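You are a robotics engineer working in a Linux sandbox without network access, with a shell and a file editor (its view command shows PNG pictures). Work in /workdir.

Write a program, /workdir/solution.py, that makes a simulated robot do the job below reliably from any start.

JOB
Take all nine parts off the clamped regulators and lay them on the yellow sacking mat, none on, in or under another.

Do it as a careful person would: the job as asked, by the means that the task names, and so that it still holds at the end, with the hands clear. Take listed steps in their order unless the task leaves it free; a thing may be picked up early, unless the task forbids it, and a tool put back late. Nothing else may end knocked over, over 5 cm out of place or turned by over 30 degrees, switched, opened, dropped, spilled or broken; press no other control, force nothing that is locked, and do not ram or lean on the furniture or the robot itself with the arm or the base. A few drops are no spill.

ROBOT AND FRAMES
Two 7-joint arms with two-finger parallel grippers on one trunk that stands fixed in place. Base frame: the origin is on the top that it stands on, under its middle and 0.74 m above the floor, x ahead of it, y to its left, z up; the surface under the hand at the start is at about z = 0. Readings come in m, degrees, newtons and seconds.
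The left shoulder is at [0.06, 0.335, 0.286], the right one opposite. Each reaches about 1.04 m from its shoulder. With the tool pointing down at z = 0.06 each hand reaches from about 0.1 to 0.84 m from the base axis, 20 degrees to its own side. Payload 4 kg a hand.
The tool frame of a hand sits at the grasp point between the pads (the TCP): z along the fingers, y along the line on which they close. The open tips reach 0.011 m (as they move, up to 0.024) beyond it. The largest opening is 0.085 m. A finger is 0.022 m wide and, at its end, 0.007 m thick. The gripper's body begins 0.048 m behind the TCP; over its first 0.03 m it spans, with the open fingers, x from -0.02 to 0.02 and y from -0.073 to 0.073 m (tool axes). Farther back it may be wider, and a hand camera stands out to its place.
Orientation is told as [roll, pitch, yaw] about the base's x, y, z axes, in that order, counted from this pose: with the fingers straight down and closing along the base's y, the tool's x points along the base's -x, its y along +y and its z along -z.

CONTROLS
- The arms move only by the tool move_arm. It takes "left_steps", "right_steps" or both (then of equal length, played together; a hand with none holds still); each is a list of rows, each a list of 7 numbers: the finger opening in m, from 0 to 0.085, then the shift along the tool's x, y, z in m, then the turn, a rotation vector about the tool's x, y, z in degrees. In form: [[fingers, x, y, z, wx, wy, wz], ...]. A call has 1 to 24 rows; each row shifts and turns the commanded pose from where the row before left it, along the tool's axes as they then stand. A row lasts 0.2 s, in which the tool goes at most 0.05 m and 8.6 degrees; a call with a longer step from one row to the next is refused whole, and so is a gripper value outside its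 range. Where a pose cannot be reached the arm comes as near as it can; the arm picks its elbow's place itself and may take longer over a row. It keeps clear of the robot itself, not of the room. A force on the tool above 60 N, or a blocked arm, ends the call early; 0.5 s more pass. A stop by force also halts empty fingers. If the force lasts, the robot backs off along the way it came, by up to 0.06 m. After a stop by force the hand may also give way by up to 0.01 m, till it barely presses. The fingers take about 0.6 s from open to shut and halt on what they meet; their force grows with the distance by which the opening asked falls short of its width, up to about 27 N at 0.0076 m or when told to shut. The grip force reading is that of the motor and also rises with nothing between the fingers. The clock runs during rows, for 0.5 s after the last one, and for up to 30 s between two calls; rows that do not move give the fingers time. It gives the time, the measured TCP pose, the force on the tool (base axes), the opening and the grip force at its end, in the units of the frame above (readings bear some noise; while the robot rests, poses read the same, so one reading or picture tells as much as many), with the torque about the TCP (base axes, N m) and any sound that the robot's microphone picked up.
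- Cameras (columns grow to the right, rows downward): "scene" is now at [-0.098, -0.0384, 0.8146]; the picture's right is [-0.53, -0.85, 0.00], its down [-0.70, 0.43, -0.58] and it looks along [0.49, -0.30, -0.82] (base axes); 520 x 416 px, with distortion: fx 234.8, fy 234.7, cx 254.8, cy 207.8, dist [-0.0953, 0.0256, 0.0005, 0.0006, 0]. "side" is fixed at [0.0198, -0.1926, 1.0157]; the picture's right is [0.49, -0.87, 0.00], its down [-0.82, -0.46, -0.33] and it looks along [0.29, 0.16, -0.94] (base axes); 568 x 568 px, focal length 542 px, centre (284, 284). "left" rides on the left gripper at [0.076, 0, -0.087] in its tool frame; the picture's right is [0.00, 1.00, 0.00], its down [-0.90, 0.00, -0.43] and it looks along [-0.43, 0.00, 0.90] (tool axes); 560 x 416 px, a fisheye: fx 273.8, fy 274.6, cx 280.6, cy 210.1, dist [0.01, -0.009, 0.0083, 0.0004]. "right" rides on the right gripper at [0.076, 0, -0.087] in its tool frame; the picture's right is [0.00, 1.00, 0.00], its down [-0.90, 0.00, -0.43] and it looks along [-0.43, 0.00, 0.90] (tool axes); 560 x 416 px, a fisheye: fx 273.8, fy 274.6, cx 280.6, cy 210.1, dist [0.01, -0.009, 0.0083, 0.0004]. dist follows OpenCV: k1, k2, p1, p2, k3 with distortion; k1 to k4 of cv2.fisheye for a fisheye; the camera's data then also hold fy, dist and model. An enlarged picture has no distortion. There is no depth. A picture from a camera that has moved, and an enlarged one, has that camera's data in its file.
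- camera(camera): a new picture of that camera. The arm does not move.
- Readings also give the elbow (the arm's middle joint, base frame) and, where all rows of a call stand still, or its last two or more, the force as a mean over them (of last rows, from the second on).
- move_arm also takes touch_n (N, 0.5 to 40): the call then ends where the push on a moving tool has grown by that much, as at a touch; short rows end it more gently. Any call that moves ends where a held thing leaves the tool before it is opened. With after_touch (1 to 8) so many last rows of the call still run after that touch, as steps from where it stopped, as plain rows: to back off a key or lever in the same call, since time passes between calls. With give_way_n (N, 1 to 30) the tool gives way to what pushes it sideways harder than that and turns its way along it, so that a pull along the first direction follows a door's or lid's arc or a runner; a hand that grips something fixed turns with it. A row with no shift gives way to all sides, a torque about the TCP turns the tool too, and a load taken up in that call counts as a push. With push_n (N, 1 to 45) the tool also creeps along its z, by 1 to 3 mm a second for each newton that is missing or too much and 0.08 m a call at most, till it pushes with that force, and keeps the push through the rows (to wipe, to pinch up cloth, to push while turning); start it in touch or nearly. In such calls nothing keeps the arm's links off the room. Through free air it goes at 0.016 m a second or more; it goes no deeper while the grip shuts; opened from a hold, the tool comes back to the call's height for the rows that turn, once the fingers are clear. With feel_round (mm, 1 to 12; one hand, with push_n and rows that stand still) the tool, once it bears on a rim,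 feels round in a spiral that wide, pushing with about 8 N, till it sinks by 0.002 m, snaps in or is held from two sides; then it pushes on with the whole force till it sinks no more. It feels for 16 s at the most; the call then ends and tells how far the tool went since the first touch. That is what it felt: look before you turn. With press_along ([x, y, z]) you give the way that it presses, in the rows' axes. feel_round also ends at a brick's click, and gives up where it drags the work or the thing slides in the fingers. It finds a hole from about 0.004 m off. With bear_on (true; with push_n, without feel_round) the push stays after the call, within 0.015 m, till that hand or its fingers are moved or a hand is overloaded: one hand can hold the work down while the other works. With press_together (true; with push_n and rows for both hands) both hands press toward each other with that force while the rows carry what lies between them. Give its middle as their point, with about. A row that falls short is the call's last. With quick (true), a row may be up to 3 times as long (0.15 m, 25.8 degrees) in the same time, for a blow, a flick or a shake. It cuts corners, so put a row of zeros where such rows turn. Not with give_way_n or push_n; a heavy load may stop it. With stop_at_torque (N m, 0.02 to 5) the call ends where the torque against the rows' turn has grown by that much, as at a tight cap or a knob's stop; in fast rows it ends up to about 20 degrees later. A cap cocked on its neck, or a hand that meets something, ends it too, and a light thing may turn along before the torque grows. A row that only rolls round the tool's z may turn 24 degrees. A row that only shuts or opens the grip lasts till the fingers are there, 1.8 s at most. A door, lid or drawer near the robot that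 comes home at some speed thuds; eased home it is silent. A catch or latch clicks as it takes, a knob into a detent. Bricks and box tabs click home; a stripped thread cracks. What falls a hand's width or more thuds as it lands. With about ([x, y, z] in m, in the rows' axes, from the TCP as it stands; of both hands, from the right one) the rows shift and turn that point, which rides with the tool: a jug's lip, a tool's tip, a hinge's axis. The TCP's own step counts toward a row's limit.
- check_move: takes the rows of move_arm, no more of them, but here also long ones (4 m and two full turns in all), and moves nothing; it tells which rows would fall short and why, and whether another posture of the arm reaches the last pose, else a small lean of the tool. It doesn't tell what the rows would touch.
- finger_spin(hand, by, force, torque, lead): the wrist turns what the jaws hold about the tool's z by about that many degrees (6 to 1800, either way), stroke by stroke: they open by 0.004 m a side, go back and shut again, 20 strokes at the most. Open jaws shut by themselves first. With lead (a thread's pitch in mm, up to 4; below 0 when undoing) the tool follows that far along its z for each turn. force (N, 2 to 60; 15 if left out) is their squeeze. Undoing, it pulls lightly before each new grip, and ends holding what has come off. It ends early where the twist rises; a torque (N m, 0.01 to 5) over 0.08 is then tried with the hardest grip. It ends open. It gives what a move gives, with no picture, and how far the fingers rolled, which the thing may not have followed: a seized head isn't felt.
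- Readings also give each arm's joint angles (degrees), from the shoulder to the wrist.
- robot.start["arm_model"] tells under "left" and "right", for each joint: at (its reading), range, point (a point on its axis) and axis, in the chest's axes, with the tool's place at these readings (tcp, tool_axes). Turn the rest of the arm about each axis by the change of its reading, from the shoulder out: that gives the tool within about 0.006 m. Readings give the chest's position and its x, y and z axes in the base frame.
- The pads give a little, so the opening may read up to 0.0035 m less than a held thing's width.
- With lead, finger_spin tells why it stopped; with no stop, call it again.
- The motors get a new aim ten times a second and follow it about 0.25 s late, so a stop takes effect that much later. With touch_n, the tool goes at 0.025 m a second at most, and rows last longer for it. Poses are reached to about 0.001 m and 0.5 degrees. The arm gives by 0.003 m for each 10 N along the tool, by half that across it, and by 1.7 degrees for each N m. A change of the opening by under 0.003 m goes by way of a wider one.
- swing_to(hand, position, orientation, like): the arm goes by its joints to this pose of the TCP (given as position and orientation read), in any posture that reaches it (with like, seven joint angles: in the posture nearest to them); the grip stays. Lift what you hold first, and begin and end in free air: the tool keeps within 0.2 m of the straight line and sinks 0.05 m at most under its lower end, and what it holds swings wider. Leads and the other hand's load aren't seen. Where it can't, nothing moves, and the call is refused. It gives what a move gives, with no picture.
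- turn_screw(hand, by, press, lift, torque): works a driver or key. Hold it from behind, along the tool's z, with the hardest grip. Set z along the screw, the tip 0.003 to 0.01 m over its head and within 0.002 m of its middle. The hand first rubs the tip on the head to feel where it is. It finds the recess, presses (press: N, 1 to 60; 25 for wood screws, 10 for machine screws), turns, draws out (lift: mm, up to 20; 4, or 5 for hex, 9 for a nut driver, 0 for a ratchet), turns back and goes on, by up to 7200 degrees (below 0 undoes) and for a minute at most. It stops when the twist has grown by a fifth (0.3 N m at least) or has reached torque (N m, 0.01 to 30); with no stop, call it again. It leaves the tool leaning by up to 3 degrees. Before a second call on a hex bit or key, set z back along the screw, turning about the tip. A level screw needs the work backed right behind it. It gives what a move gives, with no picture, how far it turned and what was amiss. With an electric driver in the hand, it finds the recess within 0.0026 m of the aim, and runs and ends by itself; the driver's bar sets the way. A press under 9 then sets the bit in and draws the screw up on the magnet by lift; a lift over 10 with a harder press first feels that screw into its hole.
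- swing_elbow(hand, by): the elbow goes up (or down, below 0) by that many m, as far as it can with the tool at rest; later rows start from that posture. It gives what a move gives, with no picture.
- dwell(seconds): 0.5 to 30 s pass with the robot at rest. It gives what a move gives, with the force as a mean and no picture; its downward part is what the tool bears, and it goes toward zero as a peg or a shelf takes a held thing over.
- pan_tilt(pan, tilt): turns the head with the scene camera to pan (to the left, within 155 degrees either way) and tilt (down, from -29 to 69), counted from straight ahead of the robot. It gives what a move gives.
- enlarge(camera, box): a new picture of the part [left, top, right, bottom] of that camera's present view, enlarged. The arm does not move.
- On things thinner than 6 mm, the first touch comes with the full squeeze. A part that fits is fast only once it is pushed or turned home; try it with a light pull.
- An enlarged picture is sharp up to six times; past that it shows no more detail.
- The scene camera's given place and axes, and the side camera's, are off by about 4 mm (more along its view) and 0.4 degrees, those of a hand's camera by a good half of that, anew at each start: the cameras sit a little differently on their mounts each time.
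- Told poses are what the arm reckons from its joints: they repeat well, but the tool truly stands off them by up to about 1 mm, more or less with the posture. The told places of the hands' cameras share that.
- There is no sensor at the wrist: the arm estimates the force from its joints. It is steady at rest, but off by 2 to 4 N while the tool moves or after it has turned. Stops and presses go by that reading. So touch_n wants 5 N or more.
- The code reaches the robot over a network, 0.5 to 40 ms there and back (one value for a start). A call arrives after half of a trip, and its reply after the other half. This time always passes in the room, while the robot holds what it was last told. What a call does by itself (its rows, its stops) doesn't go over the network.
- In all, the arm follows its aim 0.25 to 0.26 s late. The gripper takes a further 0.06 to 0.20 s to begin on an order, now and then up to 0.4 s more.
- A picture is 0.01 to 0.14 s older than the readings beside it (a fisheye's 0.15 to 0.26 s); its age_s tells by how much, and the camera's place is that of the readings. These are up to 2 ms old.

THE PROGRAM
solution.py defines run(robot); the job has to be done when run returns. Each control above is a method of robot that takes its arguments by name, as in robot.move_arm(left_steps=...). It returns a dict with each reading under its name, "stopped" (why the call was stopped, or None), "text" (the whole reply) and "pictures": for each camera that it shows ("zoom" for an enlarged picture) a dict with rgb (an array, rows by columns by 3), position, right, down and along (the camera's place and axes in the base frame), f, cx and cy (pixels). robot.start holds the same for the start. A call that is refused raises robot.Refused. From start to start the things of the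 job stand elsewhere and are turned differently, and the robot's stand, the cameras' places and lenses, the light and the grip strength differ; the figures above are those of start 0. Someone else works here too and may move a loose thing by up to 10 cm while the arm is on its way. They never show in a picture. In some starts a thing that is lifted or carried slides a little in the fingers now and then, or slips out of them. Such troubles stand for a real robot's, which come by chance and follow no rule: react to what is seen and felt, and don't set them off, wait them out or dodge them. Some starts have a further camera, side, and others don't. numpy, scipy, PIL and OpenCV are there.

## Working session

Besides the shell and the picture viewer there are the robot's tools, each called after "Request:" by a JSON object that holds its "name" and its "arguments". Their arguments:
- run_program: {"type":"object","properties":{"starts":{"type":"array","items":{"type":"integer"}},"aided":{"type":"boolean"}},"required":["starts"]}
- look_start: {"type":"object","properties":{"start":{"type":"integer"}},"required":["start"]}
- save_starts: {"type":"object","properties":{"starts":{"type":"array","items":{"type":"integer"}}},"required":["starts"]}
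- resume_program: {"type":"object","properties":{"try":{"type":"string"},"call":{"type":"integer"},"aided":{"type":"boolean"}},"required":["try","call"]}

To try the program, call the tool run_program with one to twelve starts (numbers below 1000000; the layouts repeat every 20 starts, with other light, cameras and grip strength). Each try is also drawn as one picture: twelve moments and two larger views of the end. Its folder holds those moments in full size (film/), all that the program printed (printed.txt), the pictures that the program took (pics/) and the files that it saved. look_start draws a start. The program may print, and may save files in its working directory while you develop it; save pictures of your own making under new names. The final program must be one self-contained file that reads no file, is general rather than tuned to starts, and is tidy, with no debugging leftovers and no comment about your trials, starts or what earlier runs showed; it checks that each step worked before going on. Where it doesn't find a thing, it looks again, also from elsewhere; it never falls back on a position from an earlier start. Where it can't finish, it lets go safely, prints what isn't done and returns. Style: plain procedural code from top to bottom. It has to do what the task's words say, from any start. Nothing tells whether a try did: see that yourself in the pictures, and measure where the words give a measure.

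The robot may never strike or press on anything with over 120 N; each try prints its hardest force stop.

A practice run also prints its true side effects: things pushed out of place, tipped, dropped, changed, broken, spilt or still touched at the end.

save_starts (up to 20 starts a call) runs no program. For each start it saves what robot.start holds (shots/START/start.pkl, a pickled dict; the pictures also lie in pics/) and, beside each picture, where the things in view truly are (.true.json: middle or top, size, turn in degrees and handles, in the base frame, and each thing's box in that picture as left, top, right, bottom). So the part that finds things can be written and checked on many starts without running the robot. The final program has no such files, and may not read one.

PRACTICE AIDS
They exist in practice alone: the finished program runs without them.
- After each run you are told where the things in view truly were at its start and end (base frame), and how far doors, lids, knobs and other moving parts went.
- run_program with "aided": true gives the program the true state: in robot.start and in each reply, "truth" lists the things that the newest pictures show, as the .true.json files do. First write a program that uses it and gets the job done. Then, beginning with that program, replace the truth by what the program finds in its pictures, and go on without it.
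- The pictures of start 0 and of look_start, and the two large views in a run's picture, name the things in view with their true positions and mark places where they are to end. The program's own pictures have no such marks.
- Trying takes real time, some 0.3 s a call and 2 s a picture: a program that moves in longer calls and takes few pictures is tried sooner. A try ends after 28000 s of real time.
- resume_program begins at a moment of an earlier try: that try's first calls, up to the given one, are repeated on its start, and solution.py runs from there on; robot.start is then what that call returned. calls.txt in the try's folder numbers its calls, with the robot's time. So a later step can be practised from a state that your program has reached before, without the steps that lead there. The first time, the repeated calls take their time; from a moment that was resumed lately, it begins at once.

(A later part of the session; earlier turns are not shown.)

View /workdir/tmp/a.png

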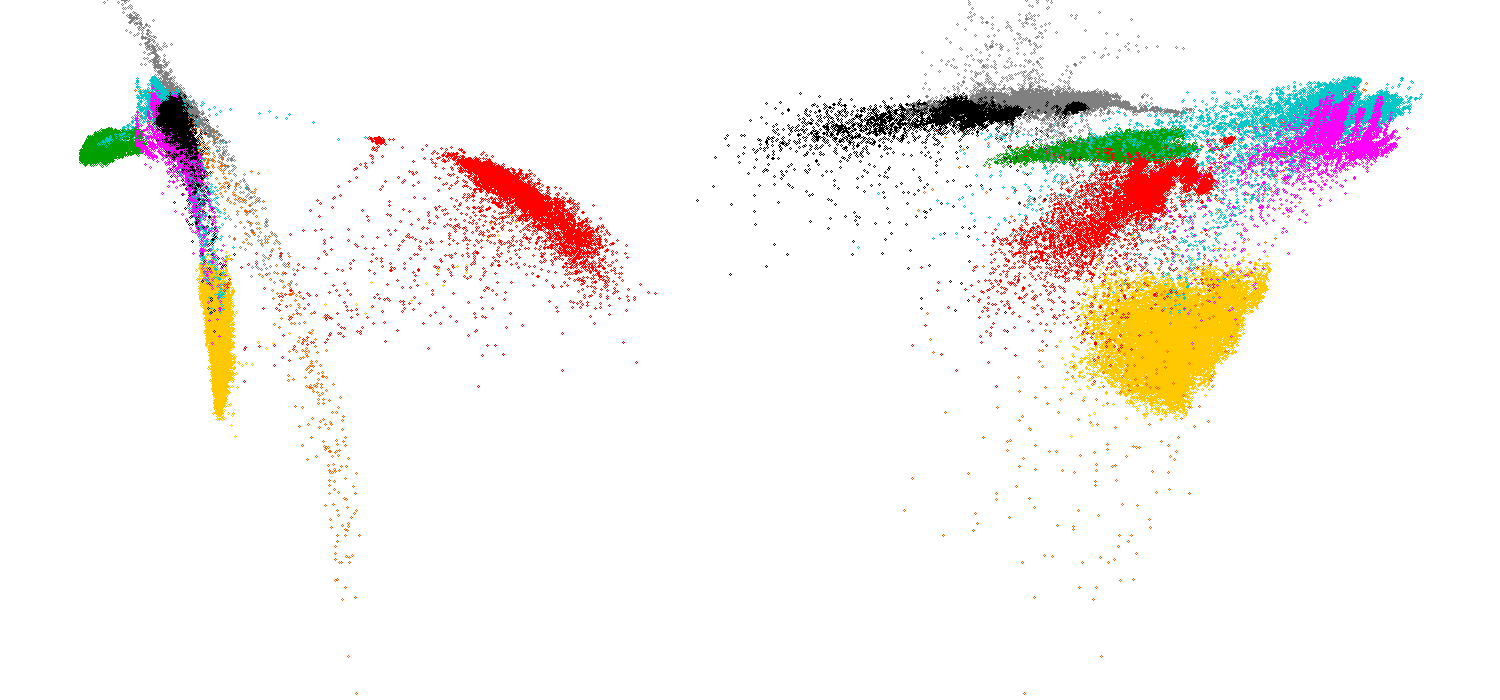

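```bash
cd /workdir; ls; cat lib.py; echo ------; cat lib2.py; echo ------; cat exp5.py; echo -----; cat vis0.py; echo -----; cat col.py; cat mont.py
```

```text
col.py
exp1.py
exp2.py
exp3.py
exp4.py
exp5.py
fk.py
lay.py
lib.py
lib2.py
mont.py
pics
pl.sh
runs
shots
solution.py
start0
tmp
view1.py
vis0.py
import numpy as np, cv2, pickle
from scipy.spatial.transform import Rotation as Rot
DOWN = np.diag([-1.0, 1.0, -1.0])
def axes(o):
    return Rot.from_euler('xyz', o, degrees=True).as_matrix() @ DOWN
class S: pass
def note(r):
    S.last = r
    return r
def rows_to(hand, pos, ori, grip, step=0.045, turn=8.0, n_min=1):
    p = np.array(S.last[hand+'_position']); R = axes(S.last[hand+'_orientation'])
    R1 = axes(ori); d = np.array(pos)-p
    rv = Rot.from_matrix(R.T@R1).as_rotvec()
    n = int(max(n_min, np.ceil(np.linalg.norm(d)/step), np.ceil(np.degrees(np.linalg.norm(rv))/turn)))
    rows=[]
    for i in range(n):
        rows.append([grip, *(R.T@d/n), *np.degrees(rv/n)])
        R = R@Rot.from_rotvec(rv/n).as_matrix()
    return [[float(v) for v in r] for r in rows]
def show(tag, r, hand='right'):
    print(tag, 't', r['time'], 'p', r[hand+'_position'], 'o', r[hand+'_orientation'], 'F', r[hand+'_wrist_force'], 'M', r[hand+'_moment'], 'open', r[hand+'_opening'], r[hand+'_grasp_force'], 'J', r[hand+'_joint angles'], 'stopped', r['stopped'], list(r.get('pictures',{})))
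def go(robot, hand, pos, ori, grip, step=0.045, tag='go', **kw):
    rows = rows_to(hand,pos,ori,grip,step)
    for i in range(0,len(rows),24):
        r = note(robot.move_arm(**{hand+'_steps':rows[i:i+24]}, **kw))
    show(tag, r, hand)
    return r
------
def show(tag, r, hand='right'):
    print(tag, 't', r['time'], 'p', r[hand+'_position'], 'o', r[hand+'_orientation'], 'F', r[hand+'_wrist_force'], 'M', r[hand+'_moment'], 'open', r[hand+'_opening'], r[hand+'_grasp_force'], 'J', r[hand+'_joint angles'], 'E', r[hand+'_elbow'], 'stopped', r['stopped'])
    extra=[l for l in r['text'].split('\n') if not l.startswith(('time','left','right_','chest','head'))]
    if extra: print('     ',extra)
def truth(r,near=None):
    for t in r.get('truth',[]):
        if 'centre' in t and ('plug' in t['name'] or 'ring' in t['name'] or 'collar' in t['name']) and (near is None or abs(t['centre'][1]-near)<0.04): print('      T',t['name'],t['centre'],t['yaw'],t['tilt'],t['foot_top_z'])
def mv(robot,rows,tag='mv',**kw):
    r=note(robot.move_arm(right_steps=rows,**kw)); show(tag,r); return r
------
def show(tag, r, hand='right'):
    extra=[l for l in r['text'].split('\n') if not l.startswith(('time','left','right_','right joints','right hand out','chest','head','stopped'))]
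    print(tag, r['time'], r[hand+'_position'], r[hand+'_orientation'], 'F', r[hand+'_wrist_force'], 'o', r[hand+'_opening'], r[hand+'_grasp_force'], 'E', r[hand+'_elbow'], (r['stopped'] or '')[:110], extra or '')
def tipz(w):
    y=w/2-0.0057
    return 0.011+np.sqrt(0.0575**2-y*y)-0.044
def go2(robot,pos,grip,step=0.045,yaw=0,still=0,tag='go',**kw):
    rows=rows_to('right',pos,[0,0,yaw],grip,step)+[[grip,0,0,0,0,0,0]]*still
    for i in range(0,len(rows),24):
        r=note(robot.move_arm(right_steps=rows[i:i+24],**kw))
        if r['stopped']: break
    show(tag,r); return r
def elbow(robot):
    r=note(robot.swing_elbow(hand='right',by=0.1)); show('elb',r)
def tr(r):
    print('TRUTH',[(t['name'][:3],t['centre'],t['tilt']) for t in r['truth'] if 'centre' in t and 'clamp' not in t['name']])
def snap(robot,tag,cam='right'):
    r=robot.camera(camera=cam)
    S.pics.append((tag,r['pictures'][cam],r['truth'],S.last['right_position'],S.last['right_orientation'],S.last['right_opening']))
    return r
def run(robot):
    note(robot.start); S.pics=[]
    T=robot.start['truth']
    regs=sorted([t['centre'][:2] for t in T if 'collar' in t['name']],key=lambda p:p[1])
    mat=[t for t in T if 'mat' in t['name']][0]['top']
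    slots=[(mat[0]+dx,mat[1]+dy) for dy in (-0.1,-0.033,0.033,0.1) for dx in (0.09,0.03,-0.03,-0.09)]
    slots=[s for s in slots if np.hypot(s[0]-0.06,s[1]+0.335)>0.245][-9:]
    go(robot,'left',[0.35,0.55,0.35],[0,0,0],0.085)
    go2(robot,[0.38,-0.15,0.3],0.085,still=1)
    elbow(robot); snap(robot,'survey0')
    go2(robot,[0.36,0.12,0.3],0.085,still=1); snap(robot,'survey1')
    for X,Y in regs:
        go2(robot,[X+0.076,Y,0.16],0.085,still=2); snap(robot,'reg0')
    X,Y=regs[1]
    go2(robot,[X,Y-0.076,0.16],0.085,yaw=-90,still=2); snap(robot,'reg-90')
    go2(robot,[X-0.076,Y,0.16],0.085,yaw=-179,still=2); snap(robot,'reg180')
    go2(robot,[X,Y,0.16],0.085,yaw=-90)
    k=0
    for kind,w,low,tip in (('plug',0.021,0.068,0.085),('ring',0.041,0.061,0.063),('collar',0.048,0.046,0.0475)):
        for X,Y in regs:
            print('=====',kind,X,Y)
            z=tip+tipz(w); op=w+0.018
            go2(robot,[X,Y,0.14],op,still=1)
            go2(robot,[X,Y,z],op,step=0.015,still=1)
            r=mv(robot,[[0]*7],'shut')
            if kind=='ring':
                for i in range(5):
                    r=note(robot.finger_spin(hand='right',by=-1200,force=20,lead=-2)); show('spin',r)
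                    if r['right_grasp_force']>5: break
            else:
                r=mv(robot,[[0,0,0,-0.002,0,0,0]]*4,'pull')
            s=slots[k]; k+=1
            h=z-low
            for tag,p,st in (('lift',[X,Y,h+0.088],0.01),('out',[X+0.09,Y,h+0.088],0.02),('down',[X+0.09,Y,h+0.036],0.02),('lane',[X+0.09,mat[1]+0.14,h+0.036],0.025),('carry',[*s,h+0.036],0.025),('lower',[*s,h+0.010],0.01)):
                r=go2(robot,p,0,step=st,tag=tag,yaw=S.last['right_orientation'][2] if tag=='lift' else 0)
                if r['stopped'] or r['right_opening']<0.01: break
                if r['right_elbow'][1]<-0.45: elbow(robot)
            if r['right_opening']>0.01 and not r['stopped']:
                snap(robot,'held')
                r=go2(robot,[*s,h-0.005],0,step=0.002,tag='touch',touch_n=5)
                mv(robot,[[w+0.012,0,0,0,0,0,0]],'open')
                go2(robot,[*s,0.14],w+0.012,tag='up')
            else:
                print('LOST',r['text'].split('\n')[-3:])
                p=r['right_position']
                snap(robot,'lost0')
                go2(robot,[p[0],p[1],0.2],0.085,still=3); tr(snap(robot,'lost1'))
                go2(robot,[X+0.076,Y,0.16],0.085,still=2); snap(robot,'lost2')
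                tr(robot.camera(camera='scene'))
            go2(robot,[mat[0]+0.06,mat[1]+0.03,0.22],0.085,still=1)
            tr(snap(robot,'mat'))
        go2(robot,[regs[1][0]+0.076,regs[1][1],0.22],0.085,still=1); snap(robot,'row')
    pickle.dump(S.pics,open('pics.pkl','wb'))
-----
import numpy as np, cv2, pickle, glob
def project(pic, pts):
    d = np.asarray(pts, float) - pic['position']
    x, y, z = d @ pic['right'], d @ pic['down'], d @ pic['along']
    x, y = x / np.maximum(z, 1e-4), y / np.maximum(z, 1e-4)
    if pic.get('model') == 'fisheye':
        r = np.maximum(np.hypot(x, y), 1e-9); t = np.arctan(r); k = pic['dist']
        s = t * (1 + k[0]*t**2 + k[1]*t**4 + k[2]*t**6 + k[3]*t**8) / r
        x, y = x*s, y*s
    elif pic.get('model') == 'radial':
        k1,k2,p1,p2,k3 = pic['dist']; r2=x*x+y*y; s=1+k1*r2+k2*r2**2+k3*r2**3
        x,y = x*s+2*p1*x*y+p2*(r2+2*x*x), y*s+p1*(r2+2*y*y)+2*p2*x*y
    return pic['cx'] + pic['f']*x, pic['cy'] + pic.get('fy', pic['f'])*y
def top(pic, c, half, z, res=0.001):
    n=int(half/res); g=np.arange(-n,n+1)*res
    X,Y=np.meshgrid(c[0]+g,c[1]+g,indexing='ij')
    u,v=project(pic,np.stack([X,Y,np.full_like(X,z)],-1))
    return cv2.remap(pic['rgb'],u.astype('f4'),v.astype('f4'),cv2.INTER_LINEAR),X,Y
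-----
from vis0 import *
def norm(rgb):
    f=cv2.GaussianBlur(rgb.astype('f4'),(0,0),0.7)+2
    up=f[:240]
    R,G,B=up[...,0],up[...,1],up[...,2]
    m=(G>1.08*R)&(G>0.95*B)&(G>30)&(B>0.6*G)
    ref=np.median(up[m],0)
    return f/ref, ref, m.mean()
def feat(n):
    return np.log(n[...,0]/n[...,1]),np.log(n[...,2]/n[...,1]),np.log(n.mean(-1))
if __name__=='__main__':
  D={}
  for d in ['1','2','3','4','5','8','13','17']:
    P=pickle.load(open(f'runs/006_start{d}/pics.pkl','rb'))
    refs=[]
    for tag,pic,T,*_ in P:
        if tag not in('mat','row','survey0','survey1'): continue
        n,ref,fr=norm(pic['rgb']); refs.append(ref)
        def add(name,pts):
            u,v=project(pic,pts); ok=(u>40)&(u<520)&(v>3)&(v<235)
            if ok.any(): D.setdefault(name,[]).append(n[np.round(v[ok]).astype(int),np.round(u[ok]).astype(int)])
        def ann(c,r0,r1,z):
            a=np.random.rand(60)*6.28; r=np.random.uniform(r0,r1,60); return np.c_[c[0]+r*np.cos(a),c[1]+r*np.sin(a),np.full(60,z)]
        parts=[t for t in T if 'centre' in t and t['centre'][2]<0.03]
        for t in parts:
            c=t['centre']
            if t['tilt']: continue
            if 'white' in t['name']: add('white',ann(c,.016,.018,.016))
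            if 'cream' in t['name']: add('cream',ann(c,.017,.021,.014))
            if 'plug' in t['name']: add(t['name'][:3],ann(c,0,.012,.02))
        for t in T:
            if 'mat' in t['name']:
                q=np.c_[np.random.uniform(-.115,.115,(2000,2))+t['top'][:2],np.zeros(2000)]
                for p in parts: q=q[np.hypot(*(q[:,:2]-p['centre'][:2]).T)>0.036]
                q=q[~((q[:,0]>t['top'][0]+.08)&(q[:,1]>t['top'][1]+.06))]
                add('mat',q)
            if 'clamped' in t['name'] :
                c=t['centre']
                add('table',np.c_[np.random.uniform(.09,.15,500)+c[0],np.random.uniform(-.14,.2,500)+c[1],np.zeros(500)])
                add('table',np.c_[np.random.uniform(-.1,-.06,500)+c[0],np.random.uniform(-.14,.2,500)+c[1],np.zeros(500)])
                if tag=='row':
                    add('plate',np.c_[np.random.uniform(-.04,-.035,300)+c[0],np.random.uniform(-.14,.14,300)+c[1],np.full(300,.01)])
                    add('orange',ann(c,.026,.028,.018)[:20])
    print(d,np.round(np.array(refs)[[0,1,2,-2,-1]]).tolist())
  img=np.full((700,1500,3),255,np.uint8)
  cols=dict(white=(200,200,0),cream=(255,0,255),red=(0,0,255),bla=(0,0,0),mat=(0,200,255),table=(0,160,0),plate=(128,128,128),orange=(0,100,255))
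  for k in ['mat','table','plate','orange','white','cream','red','bla']:
    a,b,l=feat(np.vstack(D[k]))
    print(k,len(a),*[np.percentile(x,[0.2,2,50,98,99.8]).round(2) for x in (a,b,l)])
    for x,y in zip(a[:20000],b[:20000]): cv2.circle(img,(int(100+x*350),int(150-y*350)),1,cols[k])
    for x,y in zip(l[:20000],b[:20000]): cv2.circle(img,(int(1100+x*300),int(150-y*350)),1,cols[k])
  cv2.imwrite('tmp/a.png',img)
import sys,cv2,numpy as np
out=sys.argv[1]; cols=int(sys.argv[2]); W=int(sys.argv[3]); fs=sys.argv[4:]
ims=[]
for f in fs:
    im=cv2.imread(f); h,w=im.shape[:2]; im=cv2.resize(im,(W,int(h*W/w)),interpolation=cv2.INTER_AREA if w>W else cv2.INTER_CUBIC)
    cv2.putText(im,f.split('/')[-1][:-4],(3,14),0,0.5,(255,0,255),1); ims.append(im)
H=max(i.shape[0] for i in ims)
ims=[cv2.copyMakeBorder(i,0,H-i.shape[0],0,0,0) for i in ims]
while len(ims)%cols: ims.append(np.zeros_like(ims[0]))
cv2.imwrite(out,np.vstack([np.hstack(ims[i:i+cols]) for i in range(0,len(ims),cols)]))
```

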